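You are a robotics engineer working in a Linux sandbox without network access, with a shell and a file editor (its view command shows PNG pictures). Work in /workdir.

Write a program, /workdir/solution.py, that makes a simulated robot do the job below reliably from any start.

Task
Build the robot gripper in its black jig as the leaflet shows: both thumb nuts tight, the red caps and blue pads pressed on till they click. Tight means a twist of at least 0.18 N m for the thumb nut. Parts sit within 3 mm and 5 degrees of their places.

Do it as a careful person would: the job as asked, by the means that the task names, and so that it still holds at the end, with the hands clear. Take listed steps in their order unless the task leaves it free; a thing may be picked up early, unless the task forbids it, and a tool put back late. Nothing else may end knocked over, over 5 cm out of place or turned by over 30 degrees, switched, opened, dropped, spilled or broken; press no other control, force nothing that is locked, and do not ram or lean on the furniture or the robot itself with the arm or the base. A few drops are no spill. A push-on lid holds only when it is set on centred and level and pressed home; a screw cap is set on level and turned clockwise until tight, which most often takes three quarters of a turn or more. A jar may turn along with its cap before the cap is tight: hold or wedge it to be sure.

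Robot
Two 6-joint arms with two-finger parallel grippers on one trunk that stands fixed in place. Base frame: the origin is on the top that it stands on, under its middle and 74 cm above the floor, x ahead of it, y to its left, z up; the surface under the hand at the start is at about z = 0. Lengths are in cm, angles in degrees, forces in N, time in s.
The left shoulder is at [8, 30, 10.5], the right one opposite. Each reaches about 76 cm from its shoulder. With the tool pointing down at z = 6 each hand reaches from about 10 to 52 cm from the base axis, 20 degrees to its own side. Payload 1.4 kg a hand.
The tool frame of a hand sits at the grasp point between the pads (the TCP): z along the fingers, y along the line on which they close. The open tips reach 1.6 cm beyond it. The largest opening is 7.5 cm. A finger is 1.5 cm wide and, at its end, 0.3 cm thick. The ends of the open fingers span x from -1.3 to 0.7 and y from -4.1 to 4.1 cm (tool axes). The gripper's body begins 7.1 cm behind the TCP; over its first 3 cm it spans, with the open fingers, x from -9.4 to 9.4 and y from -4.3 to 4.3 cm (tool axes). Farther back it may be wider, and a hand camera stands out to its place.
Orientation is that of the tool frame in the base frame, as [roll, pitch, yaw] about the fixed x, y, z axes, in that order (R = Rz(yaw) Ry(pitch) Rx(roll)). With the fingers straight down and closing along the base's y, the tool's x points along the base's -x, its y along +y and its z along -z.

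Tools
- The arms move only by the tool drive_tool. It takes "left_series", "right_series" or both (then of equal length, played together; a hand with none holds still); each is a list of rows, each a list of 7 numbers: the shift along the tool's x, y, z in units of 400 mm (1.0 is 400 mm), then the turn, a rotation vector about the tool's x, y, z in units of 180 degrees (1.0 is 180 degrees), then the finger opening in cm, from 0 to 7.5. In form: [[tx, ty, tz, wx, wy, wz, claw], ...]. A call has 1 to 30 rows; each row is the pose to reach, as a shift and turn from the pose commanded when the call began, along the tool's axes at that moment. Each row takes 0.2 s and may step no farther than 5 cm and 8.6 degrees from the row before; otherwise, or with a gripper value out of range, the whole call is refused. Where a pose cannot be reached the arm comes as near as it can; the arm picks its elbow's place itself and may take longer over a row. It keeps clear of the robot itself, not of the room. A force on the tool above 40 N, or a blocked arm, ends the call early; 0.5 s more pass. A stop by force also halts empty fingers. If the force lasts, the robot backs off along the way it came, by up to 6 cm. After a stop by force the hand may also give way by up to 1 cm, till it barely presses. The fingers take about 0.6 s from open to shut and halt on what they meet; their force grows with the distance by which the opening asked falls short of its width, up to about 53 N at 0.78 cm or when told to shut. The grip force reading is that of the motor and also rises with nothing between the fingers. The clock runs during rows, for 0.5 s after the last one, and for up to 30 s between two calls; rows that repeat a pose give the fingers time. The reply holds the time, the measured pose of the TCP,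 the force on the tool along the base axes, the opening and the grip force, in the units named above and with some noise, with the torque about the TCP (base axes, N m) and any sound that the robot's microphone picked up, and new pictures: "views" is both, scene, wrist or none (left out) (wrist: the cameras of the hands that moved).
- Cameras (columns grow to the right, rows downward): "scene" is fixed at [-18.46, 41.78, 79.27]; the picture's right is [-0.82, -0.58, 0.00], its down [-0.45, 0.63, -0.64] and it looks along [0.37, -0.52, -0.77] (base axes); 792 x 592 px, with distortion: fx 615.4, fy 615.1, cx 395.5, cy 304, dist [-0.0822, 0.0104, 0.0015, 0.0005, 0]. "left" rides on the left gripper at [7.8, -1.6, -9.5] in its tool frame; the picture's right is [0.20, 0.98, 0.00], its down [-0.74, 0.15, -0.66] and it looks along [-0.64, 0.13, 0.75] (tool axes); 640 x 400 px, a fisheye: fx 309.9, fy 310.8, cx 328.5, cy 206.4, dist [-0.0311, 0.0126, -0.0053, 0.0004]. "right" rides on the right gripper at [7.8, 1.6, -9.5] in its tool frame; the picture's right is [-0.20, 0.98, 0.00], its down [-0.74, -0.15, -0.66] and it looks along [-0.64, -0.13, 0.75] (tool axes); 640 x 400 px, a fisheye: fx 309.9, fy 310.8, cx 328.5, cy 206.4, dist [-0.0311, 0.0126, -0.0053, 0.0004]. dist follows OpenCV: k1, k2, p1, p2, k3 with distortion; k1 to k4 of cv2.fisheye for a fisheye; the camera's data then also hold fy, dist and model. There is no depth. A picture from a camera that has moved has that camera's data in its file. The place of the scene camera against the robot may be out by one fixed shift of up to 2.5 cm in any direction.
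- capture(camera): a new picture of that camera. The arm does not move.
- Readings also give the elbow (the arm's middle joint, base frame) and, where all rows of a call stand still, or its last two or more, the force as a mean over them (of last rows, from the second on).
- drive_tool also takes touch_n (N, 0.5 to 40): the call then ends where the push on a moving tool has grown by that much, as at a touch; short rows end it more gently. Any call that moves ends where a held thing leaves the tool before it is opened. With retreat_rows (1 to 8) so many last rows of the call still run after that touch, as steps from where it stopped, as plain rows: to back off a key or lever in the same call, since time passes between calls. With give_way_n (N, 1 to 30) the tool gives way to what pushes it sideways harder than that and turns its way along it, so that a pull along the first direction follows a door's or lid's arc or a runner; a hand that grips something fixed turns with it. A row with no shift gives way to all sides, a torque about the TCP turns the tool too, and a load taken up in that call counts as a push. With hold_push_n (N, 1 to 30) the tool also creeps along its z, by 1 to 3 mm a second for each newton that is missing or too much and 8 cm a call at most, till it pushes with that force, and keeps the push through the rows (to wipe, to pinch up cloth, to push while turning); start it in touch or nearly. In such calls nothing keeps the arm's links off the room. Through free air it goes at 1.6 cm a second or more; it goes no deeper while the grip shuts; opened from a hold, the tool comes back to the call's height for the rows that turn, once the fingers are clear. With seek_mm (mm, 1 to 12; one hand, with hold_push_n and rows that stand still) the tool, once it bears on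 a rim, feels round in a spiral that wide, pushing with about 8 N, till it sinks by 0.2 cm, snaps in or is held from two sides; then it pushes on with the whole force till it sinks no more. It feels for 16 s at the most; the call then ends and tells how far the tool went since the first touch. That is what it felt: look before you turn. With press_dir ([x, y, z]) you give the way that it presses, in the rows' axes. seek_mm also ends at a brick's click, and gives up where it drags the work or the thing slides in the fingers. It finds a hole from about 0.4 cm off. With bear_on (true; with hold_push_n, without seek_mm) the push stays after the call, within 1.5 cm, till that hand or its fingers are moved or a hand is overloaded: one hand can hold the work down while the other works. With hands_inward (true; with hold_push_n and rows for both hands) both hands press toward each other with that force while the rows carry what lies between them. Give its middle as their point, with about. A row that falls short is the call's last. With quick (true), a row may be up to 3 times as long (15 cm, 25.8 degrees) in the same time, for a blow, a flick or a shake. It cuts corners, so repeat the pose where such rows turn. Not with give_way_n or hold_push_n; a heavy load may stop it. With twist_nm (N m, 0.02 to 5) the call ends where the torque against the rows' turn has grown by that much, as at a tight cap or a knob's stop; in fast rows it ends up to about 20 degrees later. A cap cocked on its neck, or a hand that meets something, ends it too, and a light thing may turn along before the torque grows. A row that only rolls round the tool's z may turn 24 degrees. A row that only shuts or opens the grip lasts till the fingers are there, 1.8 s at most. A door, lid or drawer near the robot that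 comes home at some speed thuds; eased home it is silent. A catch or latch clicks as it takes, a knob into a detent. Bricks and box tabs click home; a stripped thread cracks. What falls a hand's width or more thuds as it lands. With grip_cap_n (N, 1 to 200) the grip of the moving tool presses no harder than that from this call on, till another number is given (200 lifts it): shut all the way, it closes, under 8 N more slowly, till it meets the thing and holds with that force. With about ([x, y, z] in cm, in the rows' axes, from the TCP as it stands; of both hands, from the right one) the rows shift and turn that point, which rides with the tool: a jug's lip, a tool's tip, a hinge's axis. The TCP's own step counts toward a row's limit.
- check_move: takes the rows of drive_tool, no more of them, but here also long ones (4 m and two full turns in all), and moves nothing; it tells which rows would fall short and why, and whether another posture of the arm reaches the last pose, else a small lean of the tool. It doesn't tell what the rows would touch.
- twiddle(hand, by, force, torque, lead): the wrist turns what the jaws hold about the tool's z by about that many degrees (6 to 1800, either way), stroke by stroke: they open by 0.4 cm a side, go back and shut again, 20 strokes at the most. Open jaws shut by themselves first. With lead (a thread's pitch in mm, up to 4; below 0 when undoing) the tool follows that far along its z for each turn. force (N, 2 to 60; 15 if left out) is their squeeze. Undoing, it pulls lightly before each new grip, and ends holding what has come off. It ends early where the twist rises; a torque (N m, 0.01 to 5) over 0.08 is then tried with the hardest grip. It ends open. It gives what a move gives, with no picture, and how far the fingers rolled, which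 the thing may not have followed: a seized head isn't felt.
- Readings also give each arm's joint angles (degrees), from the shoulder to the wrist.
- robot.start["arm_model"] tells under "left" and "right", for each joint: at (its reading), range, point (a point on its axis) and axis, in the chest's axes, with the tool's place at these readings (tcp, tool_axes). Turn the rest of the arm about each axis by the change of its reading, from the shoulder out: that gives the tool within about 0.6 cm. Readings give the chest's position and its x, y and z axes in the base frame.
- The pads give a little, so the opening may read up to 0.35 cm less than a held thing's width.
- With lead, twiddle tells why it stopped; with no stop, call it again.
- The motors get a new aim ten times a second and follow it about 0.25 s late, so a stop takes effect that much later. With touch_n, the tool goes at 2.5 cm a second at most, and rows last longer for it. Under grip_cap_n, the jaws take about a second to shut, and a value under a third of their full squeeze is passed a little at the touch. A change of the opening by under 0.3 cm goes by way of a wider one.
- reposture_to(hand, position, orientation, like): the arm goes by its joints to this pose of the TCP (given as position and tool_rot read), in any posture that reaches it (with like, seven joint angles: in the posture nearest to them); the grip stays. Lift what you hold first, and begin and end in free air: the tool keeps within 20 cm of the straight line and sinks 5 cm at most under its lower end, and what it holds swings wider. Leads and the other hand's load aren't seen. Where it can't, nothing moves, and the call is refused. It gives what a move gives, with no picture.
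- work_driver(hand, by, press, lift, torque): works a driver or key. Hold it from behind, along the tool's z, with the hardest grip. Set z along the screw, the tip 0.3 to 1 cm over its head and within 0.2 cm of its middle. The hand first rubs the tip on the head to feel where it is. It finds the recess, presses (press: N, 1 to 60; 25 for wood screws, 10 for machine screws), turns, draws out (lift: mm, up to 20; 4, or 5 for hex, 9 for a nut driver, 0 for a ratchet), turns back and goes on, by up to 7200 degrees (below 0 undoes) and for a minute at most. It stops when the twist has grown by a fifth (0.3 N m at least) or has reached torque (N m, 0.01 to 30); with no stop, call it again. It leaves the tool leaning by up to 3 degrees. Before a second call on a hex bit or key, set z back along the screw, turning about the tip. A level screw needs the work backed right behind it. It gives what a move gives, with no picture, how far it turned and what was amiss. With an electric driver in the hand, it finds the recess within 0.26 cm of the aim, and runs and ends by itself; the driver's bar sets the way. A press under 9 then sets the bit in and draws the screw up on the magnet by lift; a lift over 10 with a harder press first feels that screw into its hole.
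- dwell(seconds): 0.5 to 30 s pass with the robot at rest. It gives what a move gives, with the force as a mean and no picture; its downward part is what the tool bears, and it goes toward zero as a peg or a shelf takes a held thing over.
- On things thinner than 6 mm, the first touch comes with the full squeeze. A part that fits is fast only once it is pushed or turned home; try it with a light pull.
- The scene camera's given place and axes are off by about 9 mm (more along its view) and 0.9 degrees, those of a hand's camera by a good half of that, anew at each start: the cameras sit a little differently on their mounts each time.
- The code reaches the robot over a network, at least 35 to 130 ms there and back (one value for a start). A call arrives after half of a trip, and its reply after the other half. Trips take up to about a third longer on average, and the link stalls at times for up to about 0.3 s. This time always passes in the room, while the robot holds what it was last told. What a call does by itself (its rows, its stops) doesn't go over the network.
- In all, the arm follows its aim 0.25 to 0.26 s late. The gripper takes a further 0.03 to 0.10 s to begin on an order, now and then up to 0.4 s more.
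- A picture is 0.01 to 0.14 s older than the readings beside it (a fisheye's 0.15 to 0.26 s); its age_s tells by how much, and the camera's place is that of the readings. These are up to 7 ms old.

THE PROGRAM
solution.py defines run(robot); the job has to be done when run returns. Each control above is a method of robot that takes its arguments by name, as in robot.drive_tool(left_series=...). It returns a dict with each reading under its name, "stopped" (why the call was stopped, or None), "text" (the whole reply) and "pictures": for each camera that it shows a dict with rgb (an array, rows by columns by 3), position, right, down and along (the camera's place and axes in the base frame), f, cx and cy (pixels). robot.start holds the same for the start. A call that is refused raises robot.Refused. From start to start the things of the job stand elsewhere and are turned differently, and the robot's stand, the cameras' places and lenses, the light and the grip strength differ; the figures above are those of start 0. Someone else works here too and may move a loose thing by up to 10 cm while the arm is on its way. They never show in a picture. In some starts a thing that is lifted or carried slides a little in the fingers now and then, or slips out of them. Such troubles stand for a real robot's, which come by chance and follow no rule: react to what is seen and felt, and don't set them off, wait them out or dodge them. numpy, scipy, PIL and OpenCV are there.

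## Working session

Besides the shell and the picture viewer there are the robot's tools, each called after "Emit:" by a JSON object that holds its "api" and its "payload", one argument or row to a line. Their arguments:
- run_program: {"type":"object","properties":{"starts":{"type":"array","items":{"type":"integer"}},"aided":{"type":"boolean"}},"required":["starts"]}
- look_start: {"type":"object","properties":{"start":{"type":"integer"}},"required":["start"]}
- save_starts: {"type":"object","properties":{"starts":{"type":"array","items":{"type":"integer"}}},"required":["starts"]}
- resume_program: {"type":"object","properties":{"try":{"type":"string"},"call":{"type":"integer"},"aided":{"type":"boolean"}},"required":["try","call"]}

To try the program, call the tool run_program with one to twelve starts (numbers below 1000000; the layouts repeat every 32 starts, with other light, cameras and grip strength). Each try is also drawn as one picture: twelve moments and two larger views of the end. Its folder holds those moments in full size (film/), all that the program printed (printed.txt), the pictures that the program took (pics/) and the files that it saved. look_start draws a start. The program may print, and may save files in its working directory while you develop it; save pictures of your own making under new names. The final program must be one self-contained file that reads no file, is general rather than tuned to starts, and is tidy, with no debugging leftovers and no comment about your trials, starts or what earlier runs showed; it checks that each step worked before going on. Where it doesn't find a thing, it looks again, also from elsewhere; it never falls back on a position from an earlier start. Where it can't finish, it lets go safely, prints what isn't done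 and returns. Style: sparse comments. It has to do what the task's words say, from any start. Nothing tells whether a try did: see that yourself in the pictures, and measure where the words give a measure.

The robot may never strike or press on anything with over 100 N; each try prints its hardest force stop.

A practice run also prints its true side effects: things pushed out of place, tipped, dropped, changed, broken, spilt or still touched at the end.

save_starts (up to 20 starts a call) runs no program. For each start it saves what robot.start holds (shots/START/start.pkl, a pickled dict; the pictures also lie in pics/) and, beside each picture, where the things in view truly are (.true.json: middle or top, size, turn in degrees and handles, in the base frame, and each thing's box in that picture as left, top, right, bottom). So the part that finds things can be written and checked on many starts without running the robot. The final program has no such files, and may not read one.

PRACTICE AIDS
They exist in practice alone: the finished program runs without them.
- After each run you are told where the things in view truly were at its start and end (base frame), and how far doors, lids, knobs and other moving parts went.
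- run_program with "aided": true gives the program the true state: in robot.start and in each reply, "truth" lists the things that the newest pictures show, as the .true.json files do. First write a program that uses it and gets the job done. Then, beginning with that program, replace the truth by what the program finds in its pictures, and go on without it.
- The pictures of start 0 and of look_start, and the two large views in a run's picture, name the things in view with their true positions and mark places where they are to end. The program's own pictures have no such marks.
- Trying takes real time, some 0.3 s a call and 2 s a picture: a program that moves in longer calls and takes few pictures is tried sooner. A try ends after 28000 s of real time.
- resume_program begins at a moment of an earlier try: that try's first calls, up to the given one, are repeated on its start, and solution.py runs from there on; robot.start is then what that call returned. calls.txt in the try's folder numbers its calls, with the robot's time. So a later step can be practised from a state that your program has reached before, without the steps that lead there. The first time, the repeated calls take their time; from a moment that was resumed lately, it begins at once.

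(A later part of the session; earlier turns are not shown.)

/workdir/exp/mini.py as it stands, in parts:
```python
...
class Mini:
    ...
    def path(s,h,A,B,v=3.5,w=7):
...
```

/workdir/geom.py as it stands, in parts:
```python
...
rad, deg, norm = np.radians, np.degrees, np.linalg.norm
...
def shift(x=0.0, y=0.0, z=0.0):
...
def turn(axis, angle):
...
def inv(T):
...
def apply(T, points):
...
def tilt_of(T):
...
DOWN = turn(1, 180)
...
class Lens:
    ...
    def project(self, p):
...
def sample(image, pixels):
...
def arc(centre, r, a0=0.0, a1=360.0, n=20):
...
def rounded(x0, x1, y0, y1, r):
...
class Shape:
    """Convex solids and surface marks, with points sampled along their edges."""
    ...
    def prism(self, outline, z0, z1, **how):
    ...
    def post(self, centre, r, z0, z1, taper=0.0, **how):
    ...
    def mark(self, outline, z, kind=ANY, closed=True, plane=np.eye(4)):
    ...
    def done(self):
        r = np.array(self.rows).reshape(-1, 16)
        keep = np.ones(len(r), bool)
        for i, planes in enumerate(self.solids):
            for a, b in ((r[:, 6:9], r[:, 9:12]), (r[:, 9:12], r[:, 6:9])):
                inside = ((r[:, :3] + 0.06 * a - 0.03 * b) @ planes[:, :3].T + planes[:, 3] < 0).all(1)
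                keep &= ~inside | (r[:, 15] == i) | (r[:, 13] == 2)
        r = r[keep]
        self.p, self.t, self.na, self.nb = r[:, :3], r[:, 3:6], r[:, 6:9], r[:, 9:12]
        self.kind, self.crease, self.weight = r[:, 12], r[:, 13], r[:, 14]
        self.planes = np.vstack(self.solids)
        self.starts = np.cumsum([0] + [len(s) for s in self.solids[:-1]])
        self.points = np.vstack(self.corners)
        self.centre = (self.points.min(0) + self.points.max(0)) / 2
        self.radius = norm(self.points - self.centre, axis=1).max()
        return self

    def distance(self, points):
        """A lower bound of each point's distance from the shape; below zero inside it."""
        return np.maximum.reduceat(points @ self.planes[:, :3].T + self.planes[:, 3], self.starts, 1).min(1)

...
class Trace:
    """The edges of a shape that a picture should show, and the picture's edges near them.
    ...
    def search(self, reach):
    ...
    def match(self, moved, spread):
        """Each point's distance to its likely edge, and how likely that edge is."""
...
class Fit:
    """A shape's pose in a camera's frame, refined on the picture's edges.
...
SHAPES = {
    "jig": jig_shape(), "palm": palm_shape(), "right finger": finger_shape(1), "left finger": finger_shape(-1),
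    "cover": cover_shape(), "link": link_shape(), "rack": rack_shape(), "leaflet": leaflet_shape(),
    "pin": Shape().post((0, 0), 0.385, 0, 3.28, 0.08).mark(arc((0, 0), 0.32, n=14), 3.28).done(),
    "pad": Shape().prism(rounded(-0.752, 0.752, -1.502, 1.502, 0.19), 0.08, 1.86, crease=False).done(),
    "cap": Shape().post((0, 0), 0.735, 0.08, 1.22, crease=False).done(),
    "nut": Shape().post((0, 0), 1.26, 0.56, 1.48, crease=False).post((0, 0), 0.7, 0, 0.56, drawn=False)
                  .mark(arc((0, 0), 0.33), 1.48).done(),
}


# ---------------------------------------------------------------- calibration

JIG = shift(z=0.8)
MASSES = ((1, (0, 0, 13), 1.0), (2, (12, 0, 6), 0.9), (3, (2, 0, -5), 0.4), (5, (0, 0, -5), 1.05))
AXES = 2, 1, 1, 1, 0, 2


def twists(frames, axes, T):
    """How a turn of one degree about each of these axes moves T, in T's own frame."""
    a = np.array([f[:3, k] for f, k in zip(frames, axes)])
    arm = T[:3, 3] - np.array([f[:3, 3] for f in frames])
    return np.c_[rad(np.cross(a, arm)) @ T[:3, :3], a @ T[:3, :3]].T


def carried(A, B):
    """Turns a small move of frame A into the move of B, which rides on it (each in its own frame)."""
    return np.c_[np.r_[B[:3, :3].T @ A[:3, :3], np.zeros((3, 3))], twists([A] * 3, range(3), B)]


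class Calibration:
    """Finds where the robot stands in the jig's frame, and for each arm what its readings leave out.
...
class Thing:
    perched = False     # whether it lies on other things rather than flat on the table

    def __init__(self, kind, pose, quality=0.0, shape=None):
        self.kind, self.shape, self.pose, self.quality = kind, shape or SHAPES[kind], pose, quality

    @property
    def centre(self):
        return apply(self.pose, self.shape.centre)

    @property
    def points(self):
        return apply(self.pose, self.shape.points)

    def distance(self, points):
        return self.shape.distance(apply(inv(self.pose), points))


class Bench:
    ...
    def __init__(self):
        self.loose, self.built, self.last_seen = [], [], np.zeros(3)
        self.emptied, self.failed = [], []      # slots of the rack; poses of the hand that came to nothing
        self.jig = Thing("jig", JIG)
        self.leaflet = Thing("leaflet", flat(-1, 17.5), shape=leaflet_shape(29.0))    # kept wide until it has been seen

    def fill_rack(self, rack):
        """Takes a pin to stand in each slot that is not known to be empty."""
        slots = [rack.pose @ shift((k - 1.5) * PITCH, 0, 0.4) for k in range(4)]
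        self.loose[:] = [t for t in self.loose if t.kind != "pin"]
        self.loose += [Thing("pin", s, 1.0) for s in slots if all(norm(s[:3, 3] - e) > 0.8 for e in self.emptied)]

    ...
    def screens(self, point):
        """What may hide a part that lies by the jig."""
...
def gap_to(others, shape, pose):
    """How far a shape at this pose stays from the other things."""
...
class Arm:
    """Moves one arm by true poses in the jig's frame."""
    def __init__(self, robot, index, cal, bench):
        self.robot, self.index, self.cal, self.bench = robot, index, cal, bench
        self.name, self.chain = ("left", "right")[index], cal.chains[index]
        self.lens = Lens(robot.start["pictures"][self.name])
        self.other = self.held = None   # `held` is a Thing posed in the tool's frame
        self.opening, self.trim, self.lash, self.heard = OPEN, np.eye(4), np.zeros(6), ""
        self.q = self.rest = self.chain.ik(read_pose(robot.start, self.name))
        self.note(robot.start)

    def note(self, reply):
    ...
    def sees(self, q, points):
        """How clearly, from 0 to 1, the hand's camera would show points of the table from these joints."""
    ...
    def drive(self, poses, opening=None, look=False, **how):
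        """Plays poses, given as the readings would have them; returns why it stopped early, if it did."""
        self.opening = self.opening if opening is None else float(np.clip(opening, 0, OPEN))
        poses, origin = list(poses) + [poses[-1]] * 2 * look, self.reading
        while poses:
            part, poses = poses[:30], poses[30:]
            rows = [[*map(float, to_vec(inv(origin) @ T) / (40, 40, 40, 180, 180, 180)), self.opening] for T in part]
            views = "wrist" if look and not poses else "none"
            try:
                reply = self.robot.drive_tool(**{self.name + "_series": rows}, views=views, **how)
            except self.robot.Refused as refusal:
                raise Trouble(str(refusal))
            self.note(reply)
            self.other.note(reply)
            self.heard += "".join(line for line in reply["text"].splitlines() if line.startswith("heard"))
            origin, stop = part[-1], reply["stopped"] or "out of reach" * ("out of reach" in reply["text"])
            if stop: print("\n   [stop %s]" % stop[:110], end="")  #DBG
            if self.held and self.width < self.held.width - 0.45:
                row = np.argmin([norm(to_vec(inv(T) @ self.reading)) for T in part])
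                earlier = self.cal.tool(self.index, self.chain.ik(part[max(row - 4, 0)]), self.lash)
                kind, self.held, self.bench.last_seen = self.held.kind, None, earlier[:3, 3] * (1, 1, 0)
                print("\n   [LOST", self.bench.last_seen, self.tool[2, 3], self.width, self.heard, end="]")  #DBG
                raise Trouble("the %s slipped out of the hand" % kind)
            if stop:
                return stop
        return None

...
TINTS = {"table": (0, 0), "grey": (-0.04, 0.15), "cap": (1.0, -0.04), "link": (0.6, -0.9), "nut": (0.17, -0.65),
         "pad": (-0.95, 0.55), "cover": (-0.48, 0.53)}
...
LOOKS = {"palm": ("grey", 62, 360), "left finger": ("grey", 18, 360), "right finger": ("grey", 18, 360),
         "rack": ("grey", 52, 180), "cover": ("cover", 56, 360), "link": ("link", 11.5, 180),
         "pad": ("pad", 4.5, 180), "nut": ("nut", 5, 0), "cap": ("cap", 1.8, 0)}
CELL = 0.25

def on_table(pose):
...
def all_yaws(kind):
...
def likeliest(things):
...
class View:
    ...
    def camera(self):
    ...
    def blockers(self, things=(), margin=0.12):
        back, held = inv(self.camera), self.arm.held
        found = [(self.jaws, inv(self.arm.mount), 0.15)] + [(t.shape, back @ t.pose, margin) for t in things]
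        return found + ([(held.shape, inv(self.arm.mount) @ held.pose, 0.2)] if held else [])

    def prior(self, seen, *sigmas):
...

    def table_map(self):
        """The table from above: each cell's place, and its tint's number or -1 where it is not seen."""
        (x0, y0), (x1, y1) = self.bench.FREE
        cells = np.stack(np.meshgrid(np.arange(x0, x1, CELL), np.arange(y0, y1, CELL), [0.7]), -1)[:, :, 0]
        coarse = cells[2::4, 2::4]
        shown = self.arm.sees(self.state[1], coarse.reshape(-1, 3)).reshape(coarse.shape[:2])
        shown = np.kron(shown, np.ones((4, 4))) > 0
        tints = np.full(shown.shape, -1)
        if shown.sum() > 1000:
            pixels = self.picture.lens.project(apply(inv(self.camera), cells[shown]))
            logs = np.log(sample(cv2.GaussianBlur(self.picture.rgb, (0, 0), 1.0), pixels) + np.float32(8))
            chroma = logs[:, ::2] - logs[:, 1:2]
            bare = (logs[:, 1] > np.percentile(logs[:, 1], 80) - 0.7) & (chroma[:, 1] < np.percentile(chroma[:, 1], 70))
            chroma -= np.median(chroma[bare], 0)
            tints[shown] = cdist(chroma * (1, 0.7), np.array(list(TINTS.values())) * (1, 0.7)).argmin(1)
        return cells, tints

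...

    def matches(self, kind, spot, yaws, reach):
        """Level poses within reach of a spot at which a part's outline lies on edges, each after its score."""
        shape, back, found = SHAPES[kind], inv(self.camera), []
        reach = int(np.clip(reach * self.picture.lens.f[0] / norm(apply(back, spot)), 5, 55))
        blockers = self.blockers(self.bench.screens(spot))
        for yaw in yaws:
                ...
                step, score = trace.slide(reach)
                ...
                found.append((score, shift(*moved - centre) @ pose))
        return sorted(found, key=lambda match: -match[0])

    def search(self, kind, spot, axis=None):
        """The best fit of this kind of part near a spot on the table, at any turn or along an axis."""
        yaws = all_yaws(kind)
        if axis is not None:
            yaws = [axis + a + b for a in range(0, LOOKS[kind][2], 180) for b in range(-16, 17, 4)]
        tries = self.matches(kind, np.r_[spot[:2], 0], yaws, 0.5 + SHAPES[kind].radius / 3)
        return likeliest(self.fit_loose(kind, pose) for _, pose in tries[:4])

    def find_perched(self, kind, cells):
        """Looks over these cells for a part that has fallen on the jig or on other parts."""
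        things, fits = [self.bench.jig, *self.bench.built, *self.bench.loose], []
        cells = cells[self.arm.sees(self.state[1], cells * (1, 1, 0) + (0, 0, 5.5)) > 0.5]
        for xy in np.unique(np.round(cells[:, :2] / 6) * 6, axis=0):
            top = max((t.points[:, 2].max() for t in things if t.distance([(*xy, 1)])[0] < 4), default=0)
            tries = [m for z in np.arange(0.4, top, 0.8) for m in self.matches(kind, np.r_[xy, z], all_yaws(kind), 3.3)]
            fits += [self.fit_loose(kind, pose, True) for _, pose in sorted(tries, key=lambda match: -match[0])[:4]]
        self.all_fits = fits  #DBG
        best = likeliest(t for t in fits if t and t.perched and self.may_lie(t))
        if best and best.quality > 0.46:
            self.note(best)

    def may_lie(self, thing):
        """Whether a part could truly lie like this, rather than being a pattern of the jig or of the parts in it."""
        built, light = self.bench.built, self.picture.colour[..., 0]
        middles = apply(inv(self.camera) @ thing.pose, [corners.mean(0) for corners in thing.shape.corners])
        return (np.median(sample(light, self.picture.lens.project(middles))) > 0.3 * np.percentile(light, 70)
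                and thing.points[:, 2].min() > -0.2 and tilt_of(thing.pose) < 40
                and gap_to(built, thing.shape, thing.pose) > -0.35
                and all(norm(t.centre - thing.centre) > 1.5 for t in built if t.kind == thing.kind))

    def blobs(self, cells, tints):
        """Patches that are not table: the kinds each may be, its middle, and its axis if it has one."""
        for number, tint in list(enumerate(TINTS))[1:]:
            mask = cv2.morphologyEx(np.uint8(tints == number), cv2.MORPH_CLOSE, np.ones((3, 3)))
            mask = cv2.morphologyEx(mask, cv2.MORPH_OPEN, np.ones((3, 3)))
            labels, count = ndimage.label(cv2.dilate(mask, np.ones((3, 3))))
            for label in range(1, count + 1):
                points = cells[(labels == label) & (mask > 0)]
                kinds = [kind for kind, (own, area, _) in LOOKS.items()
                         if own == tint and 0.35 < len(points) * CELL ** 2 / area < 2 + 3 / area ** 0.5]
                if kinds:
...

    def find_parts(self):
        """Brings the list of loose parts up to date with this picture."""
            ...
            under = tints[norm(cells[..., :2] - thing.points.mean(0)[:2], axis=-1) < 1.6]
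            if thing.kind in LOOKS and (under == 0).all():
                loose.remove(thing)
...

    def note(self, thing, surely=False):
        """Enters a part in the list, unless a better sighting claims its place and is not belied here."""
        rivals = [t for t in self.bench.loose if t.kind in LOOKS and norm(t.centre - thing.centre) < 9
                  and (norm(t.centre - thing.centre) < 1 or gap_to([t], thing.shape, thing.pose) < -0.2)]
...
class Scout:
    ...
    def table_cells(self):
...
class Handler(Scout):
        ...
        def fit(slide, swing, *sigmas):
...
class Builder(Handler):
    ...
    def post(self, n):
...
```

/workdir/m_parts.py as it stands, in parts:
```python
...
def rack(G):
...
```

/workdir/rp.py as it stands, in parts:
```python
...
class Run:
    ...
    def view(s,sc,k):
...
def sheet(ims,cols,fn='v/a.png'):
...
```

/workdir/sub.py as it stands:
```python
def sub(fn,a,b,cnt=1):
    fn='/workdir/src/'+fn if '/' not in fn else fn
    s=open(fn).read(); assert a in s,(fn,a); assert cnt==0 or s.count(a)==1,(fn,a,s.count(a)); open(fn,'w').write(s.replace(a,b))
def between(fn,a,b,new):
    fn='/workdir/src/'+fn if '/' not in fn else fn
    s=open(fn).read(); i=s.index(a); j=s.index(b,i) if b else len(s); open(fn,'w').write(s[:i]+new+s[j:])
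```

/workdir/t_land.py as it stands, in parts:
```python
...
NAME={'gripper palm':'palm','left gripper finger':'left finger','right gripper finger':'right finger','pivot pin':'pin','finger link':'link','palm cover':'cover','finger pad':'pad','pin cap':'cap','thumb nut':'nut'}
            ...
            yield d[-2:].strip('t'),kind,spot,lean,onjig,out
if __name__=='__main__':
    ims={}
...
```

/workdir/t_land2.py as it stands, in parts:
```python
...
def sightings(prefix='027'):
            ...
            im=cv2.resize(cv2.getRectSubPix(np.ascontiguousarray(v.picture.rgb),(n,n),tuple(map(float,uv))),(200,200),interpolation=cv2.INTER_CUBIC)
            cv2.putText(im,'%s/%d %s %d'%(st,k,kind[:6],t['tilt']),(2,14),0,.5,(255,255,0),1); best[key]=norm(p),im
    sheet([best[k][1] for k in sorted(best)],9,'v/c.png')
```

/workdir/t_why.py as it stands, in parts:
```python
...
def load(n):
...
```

```bash
cd /workdir; grep -h -B1 -A1 "does not go" runs/025_start263/dbg.txt runs/025_start273/dbg.txt | cut -c1-2600
```

```text
pad right p15 r0 s0 w1.5 [ 7. 14.] seen 0.76 0.84 touch -0.05 width 1.41 held 0.83 0.84 [ 0.04 -0.01 -0.26] jig 0.85 creep [-0.11 -0.01  0.17] creep [-0.03 -0.13  0.21] creep [-0.01  0.02  0.19] 4/0.0 [0.03 0.04 1.48]  3/0.5 [0.08 0.11 1.49]  9/0.0 [0.11 0.15 1.45]  4/0.8 [0.11 0.24 1.5 ]  held 0.84 0.84 [ 0.    0.   -0.02] jig 0.85 creep [-0.05  0.03  0.45] 4/0.0 [-0.04  0.04  1.74]  3/0.5 [-0.    0.12  1.73]  9/0.0 [0.02 0.19 1.71]  4/0.8 [0.06 0.3  1.73]  held 0.83 0.84 [0.11 0.12 0.27] jig 0.85 creep [-0.06  0.05  0.3 ] creep [-0.01  0.06  0.29] 4/0.0 [0.01 0.05 1.57]  3/0.5 [0.08 0.08 1.58]  9/0.0 [0.12 0.11 1.55]  4/0.8 [0.21 0.17 1.57]  held 0.83 0.83 [-0.01  0.03  0.15] jig 0.85 creep [-0.05  0.08  0.31] creep [0.   0.04 0.3 ] 4/0.0 [0.01 0.05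 1.57]  3/0.5 [0.07 0.12 1.58]  9/0.0 [0.1  0.16 1.54]  4/0.8 [0.12 0.18 1.58] 
  put down [-14.  -3.] held 0.84 0.84 [-0.01  0.02  0.05] TROUBLE the pad does not go into its place
pad right p0 r0 s0 w1.5 [-14.  -3.] seen 0.76 0.84 touch -0.06 width 1.43 held 0.84 0.84 [-0.06 -0.07 -0.06] jig 0.84 creep [-0.12 -0.    0.11] creep [ 0.   -0.02  0.22] 4/0.0 [ 0.02 -0.02  1.39]  3/0.5 [ 0.19 -0.07  0.01] heard: snap jig 0.84 check 0.83 0.83 40 [ 0.04 -0.04  0.49]  @718
--
nut right p30 r0 s0 w2.5 [-27.  18.] seen 0.71 0.79 touch -0.08 width 2.34 held 0.66 0.67 [-0.2  -0.09 -0.1 ] jig 0.80 creep [-0.04 -0.01  0.07] 4/0.0 [-0.13  0.13  0.44]  3/0.5 [-0.11  0.55 -0.07]  held 0.71 0.68 [-0.01 -0.01  0.07] jig 0.81 creep [ 0.04 -0.    0.08] 4/0.0 [-0.06  0.21  0.45]  3/0.5 [-0.2   0.72 -0.07]  held 0.66 0.67 [0.   0.01 0.25] jig 0.80 creep [-0.02  0.04  0.18] 4/0.0 [-0.14  0.26  0.46]  held 0.70 0.69 [ 0.   -0.    0.19] jig 0.81 creep [0.05 0.05 0.1 ] 4/0.0 [-0.13  0.35  0.44] 
  put down [-14.  -9.] held 0.74 0.74 [-0.01  0.03  0.29] TROUBLE the nut does not go into its place
nut right p0 r0 s0 w2.5 [-14.  -9.] seen 0.69 0.78 touch 0.06 width 2.41 held 0.75 0.75 [-0.04 -0.02 -0.13] jig 0.85 creep [0.03 0.05 0.14] 4/0.0 [-0.02 -0.04  0.09]  jig 0.85 check 0.78 0.79 51 [-0.02 -0.08 -0.05]  @495
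```

```bash
cd /workdir; python - <<'EOF'
from sub import *
sub('c_edges.py','''    def distance(self, points):
        """A lower bound''','''    def posed(self, T):
        s, R = Shape(self.step), T[:3, :3]
        s.rows = [[*apply(T, r[:3]), *R @ r[3:6], *R @ r[6:9], *R @ r[9:12], *r[12:]] for r in self.rows]
        s.solids, s.corners = [planes @ inv(T) for planes in self.solids], [apply(T, c) for c in self.corners]
        return s.done()

    def distance(self, points):
        """A lower bound''')
EOF
cat src/[a-y]_*.py > geom.py
cat > t_under.py <<'EOF'
from t_land2 import *
def cap(r): return Shape().post((0, 0), 0.735, 0.08, 1.22, crease=False).mark(arc((0,0),r),0,plane=DOWN).done()
def pad(a,b): return Shape().prism(rounded(-0.752, 0.752, -1.502, 1.502, 0.19), 0.08, 1.86, crease=False).mark(rounded(-a,a,-b,b,0),0,plane=DOWN).done()
def nut(r,h): return Shape().post((0, 0), 1.26, 0.56, 1.48, crease=False).post((0, 0), r, 0, 0.56).mark(arc((0,0),h),0,plane=DOWN).done()
S=[x for x in sightings() if x[3]['tilt']==180]
print(Counter(x[4] for x in S))
def score(kind,shape,H):
    out=[]
    for st,k,v,t,kd,p,uv in S:
        if kd!=kind or t['foot_top_z'][0]>0.3: continue
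        sh=shape.posed(shift(z=H)@DOWN); SHAPES['x']=sh; LOOKS['x']=LOOKS[kind]
        at=apply(v.camera,p); th=v.search('x',at)
        out.append(th.fit.support if th else .5)
    return np.mean(out)
for r in (.36,.4,.44,.48): print('cap',r,[round(score('cap',cap(r),H),3) for H in (1.3,1.4)])
for a in (.24,.28,.32): print('pad',a,[round(score('pad',pad(a,b),2.0),3) for b in (1.0,1.05,1.1,1.15)])
for r in (.55,.6,.65,.7,.75): print('nut',r,[round(score('nut',nut(r,h),1.5),3) for h in (.28,.33,.38)])
EOF
time python t_under.py
```

```text
Counter({'nut': 9, 'pad': 5, 'cap': 3})
cap 0.36 [np.float64(0.701), np.float64(0.809)]
cap 0.4 [np.float64(0.711), np.float64(0.819)]
cap 0.44 [np.float64(0.708), np.float64(0.809)]
cap 0.48 [np.float64(0.695), np.float64(0.693)]
pad 0.24 [np.float64(0.829), np.float64(0.824), np.float64(0.81), np.float64(0.792)]
pad 0.28 [np.float64(0.832), np.float64(0.826), np.float64(0.811), np.float64(0.791)]
pad 0.32 [np.float64(0.813), np.float64(0.806), np.float64(0.789), np.float64(0.767)]
nut 0.55 [np.float64(0.671), np.float64(0.679), np.float64(0.674)]
nut 0.6 [np.float64(0.678), np.float64(0.686), np.float64(0.679)]
nut 0.65 [np.float64(0.713), np.float64(0.72), np.float64(0.714)]
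nut 0.7 [np.float64(0.734), np.float64(0.741), np.float64(0.732)]
nut 0.75 [np.float64(0.74), np.float64(0.749), np.float64(0.74)]
real	0m9.795s
user	0m9.208s
sys	0m0.649s
```

```bash
cd /workdir; python - <<'EOF'
from sub import *
between('d_models.py','    "pad": Shape()',None,'''    "pad": Shape().prism(rounded(-0.752, 0.752, -1.502, 1.502, 0.19), 0.08, 1.86, crease=False)
                  .mark(rounded(-0.26, 0.26, -1.01, 1.01, 0), 0, plane=DOWN).done(),
    "cap": Shape().post((0, 0), 0.735, 0.08, 1.22, crease=False).mark(arc((0, 0), 0.4), 0, plane=DOWN).done(),
    "nut": Shape().post((0, 0), 1.26, 0.56, 1.48, crease=False).post((0, 0), 0.7, 0, 0.56, drawn=False)
                  .mark(arc((0, 0), 0.33), 1.48).mark(arc((0, 0), 0.33), 0, plane=DOWN)
                  .mark(arc((0, 0), 0.73), 0, plane=DOWN).done(),
}

# Other ways in which a dropped part comes to rest: its turns about z and then y, the height of its middle,
# and how far the hand must tip it back for it to fall a quarter turn nearer upright.
TUMBLES = {"lying pin": (0, 90, 0.4, 85), "lying palm": (-90, 90, 2.487, 65),
           "lying left finger": (0, 90, 0.87, 55), "lying right finger": (180, 90, 0.87, 55),
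           "lying nut": (0, 90, 1.26, 70), "upturned nut": (0, 180, 0.76, 80),
           "lying pad": (0, 90, 0.75, 70), "upturned pad": (0, 180, 1.03, 70),
           "lying cap": (0, 90, 0.75, 70), "upturned cap": (0, 180, 0.75, 70)}
PART = {**{kind: kind for kind in SHAPES}, **{kind: kind.split(" ", 1)[1] for kind in TUMBLES}}


def rest_pose(kind):
    if kind not in TUMBLES:
        return np.eye(4)
    yaw, angle, height, _ = TUMBLES[kind]
    return shift(z=height) @ turn(1, angle) @ turn(2, yaw) @ shift(z=-SHAPES[PART[kind]].centre[2])


SHAPES.update({kind: SHAPES[PART[kind]].posed(rest_pose(kind)) for kind in TUMBLES})
''')
sub('g_find.py','''         "pad": ("pad", 4.5, 180), "nut": ("nut", 5, 0), "cap": ("cap", 1.8, 0)}
''','''         "pad": ("pad", 4.5, 180), "nut": ("nut", 5, 0), "cap": ("cap", 1.8, 0), "pin": ("grey", 1.8, 0),
         "lying pin": ("grey", 2.6, 180)}
LOOKS = {kind: (*LOOKS[PART[kind]][:2], 360 if "lying" in kind else LOOKS[PART[kind]][2]) for kind in TUMBLES} | LOOKS
''')
sub('f_arms.py','''    perched = False     # whether it lies on other things rather than flat on the table
''','''    perched = False     # whether it lies on other things rather than flat on the table
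    racked = False      # whether it is a pin in the rack
''')
sub('f_arms.py','''        self.jig = Thing("jig", JIG)
''','''        self.dropped, self.upset = False, set()     # whether a part has just fallen; parts that may lie any way up
        self.jig = Thing("jig", JIG)
''')
between('f_arms.py','        self.loose[:] = [t for t in self.loose if t.kind != "pin"]','    def distance(self, points):\n        return np.minimum','''        pins = [Thing("pin", s, 1.0) for s in slots if all(norm(s[:3, 3] - e) > 0.8 for e in self.emptied)]
        for pin in pins:
            pin.racked = True
        self.loose[:] = [t for t in self.loose if not t.racked] + pins

    def expects(self, kind):
        return PART[kind] in self.upset or kind not in TUMBLES and kind != "pin"

''')
sub('f_arms.py','''                kind, self.held, self.bench.last_seen = self.held.kind, None, earlier[:3, 3] * (1, 1, 0)
''','''                kind, self.held = PART[self.held.kind], None
                self.bench.last_seen, self.bench.dropped = earlier[:3, 3] * (1, 1, 0), True
''')
sub('g_find.py','''                         if own == tint and 0.35 <''','''                         if own == tint and self.bench.expects(kind) and 0.35 <''')
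sub('g_find.py','if thing.kind in LOOKS and (under == 0).all():','if not thing.racked and (under == 0).all():')
sub('g_find.py','rivals = [t for t in self.bench.loose if t.kind in LOOKS and norm','rivals = [t for t in self.bench.loose if not t.racked and norm')
EOF
cat src/[a-y]_*.py > geom.py; cat src/e_calib.py | sed -n 1,119p | grep -n "def learn" -A32
cat >> rp.py <<'EOF'
_ck0=ck
def ck(name,k=0):
    s=_ck0(name,k); b=s.bench
    if not hasattr(b,'upset'):
        b.upset,b.dropped=set(),False
        for t in b.loose: t.racked=t.kind=='pin'
    return s
EOF
cat > t_cls.py <<'EOF'
# state classification on all sightings of nuts, pads, caps
from t_land import *
rows=[]
for d in sorted(glob.glob('runs/027*')):
    r=Run(d); s=ck(os.path.basename(d),-1); s.bench.loose[:]=[]
    for k,vv in enumerate(r.log['views']):
        if vv[4] or k<20: continue
        rep=r.calls[vv[0][0]][3]; v=None
        for t in rep.get('truth') or []:
            kind=NAME.get(t['name'])
            if kind not in ('nut','pad','cap') or t['foot_top_z'][0]>0.2 or (t['tilt']==0 and (k+len(rows))%5): continue
            v=v or r.view(s,k); p=apply(inv(v.picture.given),t['centre']); at=apply(v.camera,p)
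            if norm(p)>32 or not v.arm.sees(v.state[1],at[None])[0]>0: continue
            res={}
            for kk in LOOKS:
                if PART[kk]==kind:
                    th=v.search(kk,at); res[kk.split()[0] if kk!=kind else 'up']=th and (th.quality,th.fit.support,th.fit.seen,th.pose,th.fit.pose)
            rows.append((d[-2:],k,kind,t['tilt'],norm(p),deg(np.arcsin((v.camera[2,3]-.7)/norm(p))),res))
pickle.dump(rows,open('v/cls.pkl','wb'))
for st,k,kind,tilt,dist,el,res in sorted(rows,key=lambda r:(r[2],r[3])):
    if tilt or (res['up'] or [0])[0]<max((x or [0])[0] for n,x in res.items() if n!='up')+0.03: print(st,k,kind,tilt,'d%.0f e%.0f'%(dist,el),*['%s:%.2f/%d'%(n[:3],x[0],x[2]) for n,x in res.items() if x])
print(Counter((r[2],r[3]) for r in rows))
EOF
time python t_cls.py
```

```text
91:    def learn(self, what, i, q, lash, fit):
92-        """`what` was seen: the jig, the hand's own jaws, or a thing lying on the table."""
93-        cov = np.linalg.inv(fit.info + 1e-3 * np.eye(6)) + np.diag([4e-4] * 3 + [4e-3] * 3)
94-        self.sights.append((what, i, q, self.terms(i, q, lash), fit.pose, cov))
95-        for _ in range(2 if len(self.sights) < 8 else 1):
96-            H = self.improve()
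97-        if len(self.sights) >= 36:
98-            self.prior, self.mean, self.sights = H, self.x.copy(), []
99-
100-    def improve(self):
101-        H, g = self.prior.copy(), self.prior @ (self.mean - self.x)
102-        for what, i, q, terms, seen, cov in self.sights:
103-            place, loose, J = self.jacobians(i, q, terms, seen)
104-            rows = slice(0, 6)
105-            if what == "jaws":
106-                J *= np.isin(np.arange(len(self.x)) - 26 * i, range(15, 21))
107-                gap = to_vec(inv(self.mounts[i] @ seen))
108-            elif what == "jig":
109-                cov, gap = cov + loose, to_vec(inv(place) @ JIG)
110-            else:
111-                rows = slice(2, 5)
112-                cov, gap = 2 * cov + loose, to_vec(inv(place) @ flat(*place[:2, 3], yaw_of(place)))
113-            J, gap, cov = J[rows], gap[rows], cov[rows, rows]
114-            W = np.linalg.inv(cov) / (1 + gap @ np.linalg.solve(cov + J @ self.cov @ J.T, gap) / 25)
115-            H += J.T @ W @ J
116-            g += J.T @ W @ gap
117-        self.cov = np.linalg.inv(H)
118-        self.adopt(self.x + self.cov @ g)
119-        return H
t0 35 cap 0 d23 e47 lyi:0.71/27 upt:0.51/38 up:0.72/27
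t0 54 cap 0 d31 e36 lyi:0.68/29 upt:0.53/39 up:0.68/29
t0 61 cap 0 d29 e55 lyi:0.67/28 upt:0.46/39 up:0.70/27
t1 70 cap 0 d28 e39 lyi:0.70/27 upt:0.52/38 up:0.70/28
12 24 cap 0 d27 e31 lyi:0.57/27
12 33 cap 0 d21 e53 lyi:0.70/28 upt:0.50/39 up:0.73/27
12 37 cap 0 d26 e51 lyi:0.69/28 upt:0.48/39 up:0.70/28
12 45 cap 0 d25 e46
12 49 cap 0 d26 e37 lyi:0.71/28 upt:0.54/38 up:0.72/28
t4 25 cap 0 d25 e56 lyi:0.70/28 upt:0.49/39 up:0.72/27
t4 48 cap 0 d29 e50 lyi:0.69/28 upt:0.50/39 up:0.69/28
t4 64 cap 0 d29 e57 lyi:0.67/27 upt:0.48/38 up:0.69/27
t6 20 cap 0 d30 e46 lyi:0.69/28 upt:0.52/39 up:0.69/28
t6 24 cap 0 d27 e35 lyi:0.70/27 upt:0.56/38 up:0.71/28
t6 65 cap 0 d26 e39 lyi:0.69/28 upt:0.52/38 up:0.70/28
t8 22 cap 0 d26 e50
t8 41 cap 0 d20 e59 lyi:0.48/34
t8 50 cap 0 d19 e50
t8 54 cap 0 d20 e50 lyi:0.72/28 upt:0.51/39 up:0.74/28
12 62 cap 90 d22 e47 lyi:0.73/27 up:0.52/27
12 63 cap 90 d23 e45 lyi:0.73/27 up:0.45/27
t6 64 cap 90 d23 e48 lyi:0.72/27 up:0.43/27
t6 65 cap 90 d25 e41 lyi:0.72/26 upt:0.45/38 up:0.54/27
t0 67 cap 180 d31 e35 lyi:0.68/28 upt:0.63/38 up:0.68/28
t4 67 cap 180 d29 e51 lyi:0.68/27 upt:0.68/38 up:0.69/27
t4 68 cap 180 d24 e72 lyi:0.56/27 upt:0.68/38 up:0.67/26
t8 66 cap 180 d25 e60 lyi:0.59/34 upt:0.69/39
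t8 67 cap 180 d25 e43 lyi:0.71/27 upt:0.70/38 up:0.71/27
t8 69 cap 180 d31 e42
t8 70 cap 180 d29 e55
t0 58 nut 180 d23 enan upt:0.60/72 up:0.67/49
t0 69 nut 180 d28 e34 upt:0.57/49 up:0.56/38
t0 70 nut 180 d27 e38 lyi:0.46/34 upt:0.52/39 up:0.54/34
t4 58 nut 180 d30 e41
t4 59 nut 180 d26 e43 lyi:0.60/49 upt:0.66/69 up:0.65/49
t6 55 nut 180 d26 e59 lyi:0.54/46 upt:0.59/72 up:0.57/51
t6 56 nut 180 d22 e50 lyi:0.55/48 upt:0.62/70 up:0.57/50
12 41 pad 0 d23 e53 lyi:0.71/52 upt:0.46/75 up:0.73/51
t1 67 pad 90 d27 e53 lyi:0.69/50
t1 68 pad 90 d27 e40 lyi:0.68/47
12 59 pad 90 d27 e58 lyi:0.69/52 up:0.61/50
12 60 pad 90 d26 e43 lyi:0.71/49 up:0.47/49
t0 61 pad 180 d26 e67 lyi:0.54/39 upt:0.54/47 up:0.60/37
t0 62 pad 180 d32 e40 lyi:0.49/50 upt:0.56/71 up:0.68/50
t0 66 pad 180 d25 e66 upt:0.70/70 up:0.71/48
t0 67 pad 180 d28 e39 lyi:0.64/51 upt:0.58/74 up:0.70/52
t0 68 pad 180 d27 e34 lyi:0.50/30 upt:0.51/39 up:0.61/30
12 61 pad 180 d16 e58 lyi:0.52/49 upt:0.74/74 up:0.73/50
Counter({('cap', 0): 23, ('pad', 0): 11, ('nut', 180): 7, ('cap', 180): 7, ('pad', 180): 6, ('nut', 0): 6, ('pad', 90): 4, ('cap', 90): 4})/workdir/t_cls.py:18: RuntimeWarning: invalid value encountered in arcsin
  rows.append((d[-2:],k,kind,t['tilt'],norm(p),deg(np.arcsin((v.camera[2,3]-.7)/norm(p))),res))

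real	0m11.850s
user	0m11.405s
sys	0m0.588s
```

```bash
cd /workdir; python - <<'EOF'
from sub import *
between('g_find.py','    def table_map(self):','    def matches(self','''    def chroma(self, points):
        pixels = self.picture.lens.project(apply(inv(self.camera), points))
        logs = np.log(sample(cv2.GaussianBlur(self.picture.rgb, (0, 0), 1.0), pixels) + np.float32(8))
        return logs[:, ::2] - logs[:, 1:2], logs[:, 1]

    def tints(self, chroma):
        return cdist((chroma - self.arm.bare) * (1, 0.7), np.array(list(TINTS.values())) * (1, 0.7)).argmin(1)

    def table_map(self):
        """The table from above: each cell's place, and its tint's number or -1 where it is not seen."""
        (x0, y0), (x1, y1) = self.bench.FREE
        cells = np.stack(np.meshgrid(np.arange(x0, x1, CELL), np.arange(y0, y1, CELL), [0.7]), -1)[:, :, 0]
        coarse = cells[2::4, 2::4]
        shown = self.arm.sees(self.state[1], coarse.reshape(-1, 3)).reshape(coarse.shape[:2])
        shown = np.kron(shown, np.ones((4, 4))) > 0
        tints = np.full(shown.shape, -1)
        if shown.sum() > 1000:
            chroma, light = self.chroma(cells[shown])
            bare = (light > np.percentile(light, 80) - 0.7) & (chroma[:, 1] < np.percentile(chroma[:, 1], 70))
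            self.arm.bare = np.median(chroma[bare], 0)
            tints[shown] = self.tints(chroma)
        return cells, tints

    def fit_loose(self, kind, pose, perched=False):
        """A part refined from about this pose, flat on the table or perched on other things; or None."""
        shape, seen, spin = SHAPES[kind], inv(self.camera) @ pose, 12 if LOOKS[kind][2] else 0.1
        lean = 1.5 if shape.small else 10
        prior = self.prior(seen, 1, 1, *((0.8, lean, lean) if perched else (0.03, 0.2, 0.2)), spin)
        blockers = self.blockers(self.bench.screens(pose[:3, 3]), -0.3 if perched else 0.12)
        fit = Fit(self.picture, shape, seen, prior, blockers, (8, 5, 3, 2)[not perched:])
        if fit.support < 0.55 or fit.seen < 0.35 * fit.whole:
            return None
        outline = Trace(self.picture, shape, fit.pose)
        share = min(1.0, fit.seen / outline.weight.sum(), 1.6 * fit.seen / fit.whole)
        pose, quality = self.camera @ fit.pose, fit.support * share ** 0.5 - norm(fit.pose[:3, 3]) / 200
        if shape.small and PART[kind] in self.bench.upset:    # its holes tell which way up it lies
            holes = np.average(shape.crease[outline.index] == 2, weights=outline.weight)
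            quality += (0.4 * holes - 0.03 * ("lying" in kind)) * (PART[kind] != "pin")
        pose = self.rested(shape, pose) if perched else pose
        raised = apply(pose, shape.centre)[2] > shape.centre[2] + 0.35 or tilt_of(pose) > 2.5
        thing = Thing(kind, pose if perched and raised else on_table(pose), quality)
        thing.fit, thing.raised, thing.perched = fit, raised, perched and raised
        return thing

    def refit(self, thing):
        return self.fit_loose(thing.kind, thing.pose, thing.perched)

    def rested(self, shape, pose):
        """The pose, moved along the line of sight to where the part bears on something without sinking in."""
        centre, under = apply(pose, shape.centre), [self.bench.jig]
        sight = (self.camera[:3, 3] - centre) / (self.camera[2, 3] - centre[2])
        if shape.small:
            under += [t for t in self.bench.near(centre, 2) if not t.shape.small]
        for lift in np.arange(-0.8, 0.85, 0.1) if shape.small else np.arange(0, 0.35, 0.1):
            moved = shift(*sight * lift) @ pose
            if min(apply(moved, shape.points)[:, 2].min(), gap_to(under, shape, moved)) > -0.03:
                break
        return moved

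''')
between('g_find.py','    def search(self, kind','    def blobs(self','''    def search(self, kind, spot, axis=None):
        """The best fit of this kind of part near a spot on the table, at any turn or along an axis."""
        yaws = all_yaws(kind)
        if axis is not None:
            yaws = [axis + a + b for a in range(0, LOOKS[kind][2], 180) for b in range(-16, 17, 4)]
        tries = self.matches(kind, np.r_[spot[:2], 0], yaws, 0.5 + SHAPES[kind].radius / 3)
        return self.best_of(kind, tries, False)

    def best_of(self, kind, matches, perched):
        poses = [pose for _, pose in sorted(matches, key=lambda match: -match[0])[:4]]
        if SHAPES[kind].small and LOOKS[kind][2] == 360:
            poses += [pose @ turn(2, 180) for pose in poses]
        fits = [self.fit_loose(kind, pose, perched) for pose in poses]
        return likeliest(t for t in fits if t and (not perched or self.may_lie(t)))

    def find_fallen(self, part, cells):
        """Combs these cells for a part that lies on the jig or on other parts, or is too slim to show as a patch."""
        things, step = [self.bench.jig, *self.bench.built, *self.bench.loose], 3 if SHAPES[part].small else 6
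        shown = np.maximum(*(self.arm.sees(self.state[1], c) for c in (cells, cells * (1, 1, 0) + (0, 0, 5.5))))
        fits = []
        for xy in np.unique(np.round(cells[shown > 0.5, :2] / step) * step, axis=0):
            top = max((t.points[:, 2].max() for t in things if t.distance([(*xy, 1)])[0] < 0.67 * step), default=0)
            heights = [0] * (part == "pin") + list(np.arange(0.4, top, 0.8))
            for kind in self.bench.kinds_of(part):
                tries = [m for z in heights for m in self.matches(kind, np.r_[xy, z], all_yaws(kind), 0.55 * step)]
                fits.append(self.best_of(kind, tries, True))
        self.all_fits = fits  #DBG
        best = likeliest(t for t in fits if t and (t.perched or part == "pin"))
        if best and best.quality > 0.46:
            self.note(best)

    def may_lie(self, thing):
        """Whether a part could truly lie like this, rather than being a pattern of the jig or of the parts in it."""
        built, light = self.bench.built, self.picture.colour[..., 0]
        middles = apply(thing.pose, [corners.mean(0) for corners in thing.shape.corners])
        pixels = self.picture.lens.project(apply(inv(self.camera), middles))
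        return (np.median(sample(light, pixels)) > 0.3 * np.percentile(light, 70)
                and thing.points[:, 2].min() > -0.2 and tilt_of(thing.pose) < 40
                and gap_to(built, thing.shape, thing.pose) > -0.35
                and all(norm(t.centre - thing.centre) > 1.5 for t in built if t.kind == thing.kind))

''')
sub('g_find.py','        return sorted(found, key=lambda match: -match[0])\n','        return found\n')
sub('c_edges.py','''        self.radius = norm(self.points - self.centre, axis=1).max()
''','''        self.radius = norm(self.points - self.centre, axis=1).max()
        self.small = self.radius < 3
''')
sub('f_arms.py','''        return PART[kind] in self.upset or kind not in TUMBLES and kind != "pin"
''','''        return PART[kind] in self.upset or kind not in TUMBLES and kind != "pin"

    def kinds_of(self, part):
        return [kind for kind in PART if PART[kind] == part and self.expects(kind)]
''')
sub('f_arms.py','''np.zeros(6), ""
''','''np.zeros(6), ""
        self.bare = np.zeros(2)         # the table's colour in this hand's camera
''')
EOF
cat src/[a-y]_*.py > geom.py
cat >> rp.py <<'EOF'
Arm.bare=np.zeros(2)
_ck1=ck
def ck(name,k=0):
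    s=_ck1(name,k); s.bench.leaflet.shape=SHAPES['leaflet']; return s
EOF
cat > t_comb.py <<'EOF'
# comb for pins in run 027's pictures
import os; os.environ['OPENBLAS_NUM_THREADS']='1'
from t_land import *
cv2.setNumThreads(1)
rows=[]
for d in sorted(glob.glob('runs/027*'))[int(sys.argv[1])::2]:
    r=Run(d); s=ck(os.path.basename(d),-1); s.bench.upset={'pin'}
    cells=np.vstack([s.table_cells(),[(x,y,5.5) for x,y in product(range(-9,10,3),repeat=2)]])
    s0=ck(os.path.basename(d),0); rack=[t for t in s0.bench.loose if t.kind=='rack']
    for n,_,(kind,spot,lean,onjig,P) in [n for n in r.log['notes'] if n[1]=='drop' and n[2][0]=='pin']:
        for k in [k for k,v in enumerate(r.log['views']) if n<v[0][0]<=n+6 and v[2]>7][:2]:
            v=r.view(s,k); rep=r.calls[v.tag[0]][3]; toj=v.camera@inv(v.picture.given)
            T=[apply(toj,t['centre']) for t in rep['truth'] if t['name']=='pivot pin' and t['tilt']>45]
            s.bench.loose[:]=rack; s.bench.fill_rack(rack[0]); s.bench.upset=set(); v.find_parts(); s.bench.upset={'pin'}; keep=list(s.bench.loose)
            near=cells[norm((cells-spot)[:,:2],axis=1)<13]; t0=time.time(); v.find_fallen('pin',near)
            F=[]
            for f in sorted(filter(None,v.all_fits),key=lambda f:-f.quality):
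                if all(norm(f.centre-g.centre)>.5 or f.kind!=g.kind for g in F): F.append(f)
            tv=[p for p in T if norm((p-spot)[:2])<13 and v.arm.sees(v.state[1],p[None])[0]>.5]
            print(d[-2:],k,len(tv),'%.0fs'%(time.time()-t0),*['%s%s%s%.2f'%('+' if min([norm((f.centre-p)[:2]) for p in T]+[9])<1.3 else '-',f.kind[0],'^'*int(f.perched),f.quality) for f in F[:7]],flush=True)
EOF
(python t_comb.py 0 > v/o0.txt 2>&1 & python t_comb.py 1 > v/o1.txt 2>&1; wait); cat v/o0.txt v/o1.txt
```

```text
t0 36 1 4s
t0 37 0 3s
t0 39 1 4s +l0.63 -p0.47 -l^0.45 -l0.43 -p^0.42
t0 40 1 3s -l0.67 -l0.56 -l0.54
t0 42 1 4s +l0.58 -l^0.52 -l^0.46 -l^0.45 -l^0.44 -p^0.44 +p0.43
t0 43 1 4s +l0.61 -l0.52 -l0.47 -l^0.46 -l0.43 -p^0.42 -p^0.40
t0 45 1 3s -l0.45 -l0.44
t0 46 1 3s +l0.61
12 34 1 4s +l0.52
12 35 1 3s +l0.50 -l0.46 +p0.45 -l0.42
12 37 1 5s -p^0.51 -l^0.47 +l0.47 -l^0.45 +l0.44 -p^0.43 -l0.42
12 39 1 3s -l0.57
12 41 1 4s -l^0.51 +l0.49 -l0.45
12 42 1 3s -l^0.47 +l0.46 +l0.45
t6 31 1 3s -l0.63 -l0.57 -l0.48
t6 32 1 3s -l0.60 -l0.43
t6 34 1 3s -l0.60 -p0.45 -l0.39
t6 35 1 4s -l0.62 -l^0.42 -l0.38 -l0.37
t6 37 1 5s +l0.64 -l^0.54 -l^0.52 -l0.52 -l0.51 -l^0.50 -l0.49
t6 38 1 4s +l0.53 -p^0.49 -p^0.46 -l0.42 -l0.42
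t6 40 2 3s -l0.55 +l0.54 -l0.49 -l0.49
t6 41 2 3s -l0.62 -l0.50 -l0.43 -p0.40 +p0.39
t1 34 1 4s +l0.47 -l0.43 -l0.41
t1 35 1 5s -l0.59 -l0.53 -l^0.49 -l^0.47 -l0.45 -l0.40 -l0.25
t1 37 1 4s +l0.61 -l0.25
t1 38 1 4s +l0.59 -p0.42
t1 40 1 4s -l0.56 -l0.53 -l0.49 +l0.49 -l^0.42 -l^0.38
t1 41 1 4s +l0.60 -l0.51 -l^0.44 -l0.39
t1 43 2 3s +l0.52 +l0.45
t1 44 2 3s +l0.61 +l0.60 +l0.57
t4 36 1 3s +l0.51 -l0.35
t4 37 1 3s +l0.54
t4 39 1 3s +l0.44
t4 40 1 3s +l0.55
t4 42 1 4s +l0.52 -l^0.49 -l^0.46 -l^0.46 -l^0.43 -l^0.37 -l^0.37
t4 43 1 4s +l0.59 -l^0.48 -l0.45 -l^0.39 -l0.38
t4 45 2 3s +l0.59 +l0.56 +l0.52 -l0.47 +l0.43 -l^0.42 -l^0.40
t4 46 1 3s -l0.48 +l0.46 -p^0.46 +l0.36
t8 35 1 4s -l0.57 -l0.54 -l0.25
t8 36 1 3s +l0.57 +l0.45
t8 39 1 4s +l0.56 -l^0.47 -l^0.45
t8 40 1 4s -p^0.51 -l0.51 -l0.49 -l0.49 -l0.49 -l0.48 -l0.44
t8 42 2 4s +l0.64 +l0.52 -l0.52 -l0.41 -l^0.39 -l^0.38
t8 43 2 4s +l0.63 -l^0.50 +l0.48 -l0.47 -p^0.43 -l^0.42 -l^0.42
```

```bash
cd /workdir; cat > t_comb.py <<'EOF'
# comb for pins in run 027's pictures; stores hypotheses
import os; os.environ['OPENBLAS_NUM_THREADS']='1'
from t_land import *
cv2.setNumThreads(1)
def cases(part):
  for d in sorted(glob.glob('runs/027*'))[part::2]:
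    r=Run(d); s=ck(os.path.basename(d),-1); s.bench.upset={'pin'}
    cells=np.vstack([s.table_cells(),[(x,y,5.5) for x,y in product(range(-9,10,3),repeat=2)]])
    s0=ck(os.path.basename(d),0); rack=[t for t in s0.bench.loose if t.kind=='rack']
    for n,_,(kind,spot,lean,onjig,P) in [n for n in r.log['notes'] if n[1]=='drop' and n[2][0]=='pin']:
        for k in [k for k,v in enumerate(r.log['views']) if n<v[0][0]<=n+6 and v[2]>7][:2]:
            v=r.view(s,k); rep=r.calls[v.tag[0]][3]
            # truth -> jig frame by the nearest known part
            T=[t for t in rep['truth'] if t['name']=='pivot pin' and t['tilt']>45]
            s.bench.loose[:]=rack; s.bench.fill_rack(rack[0]); s.bench.upset=set(); v.find_parts(); s.bench.upset={'pin'}
            near=cells[norm((cells-spot)[:,:2],axis=1)<13]
            yield d[-2:].strip('t'),k,v,near,[apply(v.camera@inv(v.picture.given),t['centre']) for t in T],spot
def crop(v,f,text):
    uv=v.picture.lens.project(apply(inv(v.camera),f.centre)[None])[0]
    im=cv2.resize(cv2.getRectSubPix(np.ascontiguousarray(v.picture.rgb),(75,75),tuple(map(float,uv))),(150,150),interpolation=cv2.INTER_CUBIC)
    for u in Trace(v.picture,f.shape,f.fit.pose).uv[::3]: cv2.circle(im,tuple(int(x) for x in (u-uv)*2+75),1,(0,255,0),-1)
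    cv2.putText(im,text,(2,12),0,.42,(255,255,0),1); return im
if __name__=='__main__':
    ims=[]
    for st,k,v,near,T,spot in cases(int(sys.argv[1])):
        t0=time.time(); v.find_fallen('pin',near); F=[]
        for f in sorted(filter(None,v.all_fits),key=lambda f:-f.quality):
            if all(norm(f.centre-g.centre)>.9 for g in F): F.append(f)
        tv=[p for p in T if norm((p-spot)[:2])<13 and v.arm.sees(v.state[1],p[None])[0]>.5]
        lab=['%s%s%s%.2f'%('+' if min([norm((f.centre-p)[:2]) for p in T]+[9])<2.2 else '-',f.kind[0],'^'*int(f.perched),f.quality) for f in F]
        print(st,k,len(tv),'%.0fs'%(time.time()-t0),*lab[:6],flush=True)
        ims+=[(f.quality,l,crop(v,f,'%s/%d %s'%(st,k,l))) for f,l in zip(F,lab)]
    pickle.dump(ims,open('v/comb%s.pkl'%sys.argv[1],'wb'))
EOF
cat > t_comb2.py <<'EOF'
from rp import *
A=sum((pickle.load(open('v/comb%d.pkl'%i,'rb')) for i in (0,1)),[]); A.sort(key=lambda a:-a[0])
P=[a for a in A if a[1][0]=='+']; N=[a for a in A if a[1][0]=='-']
print('+',np.array([a[0] for a in P])); print('-',np.array([a[0] for a in N[:30]]))
sheet([a[2] for a in N[:36]]+[a[2] for a in P[-24:]],12,'v/c.png')
EOF
(python t_comb.py 0 > v/o0.txt 2>&1 & python t_comb.py 1 > v/o1.txt 2>&1; wait); python t_comb2.py
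```

```text
+ [0.67 0.64 0.64 0.63 0.63 0.62 0.62 0.61 0.61 0.61 0.61 0.6  0.6  0.6  0.6  0.59 0.59 0.59 0.59 0.58 0.57 0.57 0.57 0.57 0.56 0.56 0.56 0.55 0.55 0.54 0.54 0.53 0.52 0.52 0.52 0.52 0.51 0.5  0.5
 0.49 0.49 0.49 0.48 0.47 0.47 0.46 0.46 0.45 0.45 0.45 0.44 0.44 0.43 0.43 0.42 0.39 0.36 0.25]
- [0.63 0.56 0.54 0.54 0.53 0.53 0.52 0.52 0.52 0.52 0.52 0.51 0.51 0.51 0.51 0.51 0.5  0.5  0.49 0.49 0.49 0.49 0.49 0.48 0.48 0.48 0.47 0.47 0.47 0.47]
```

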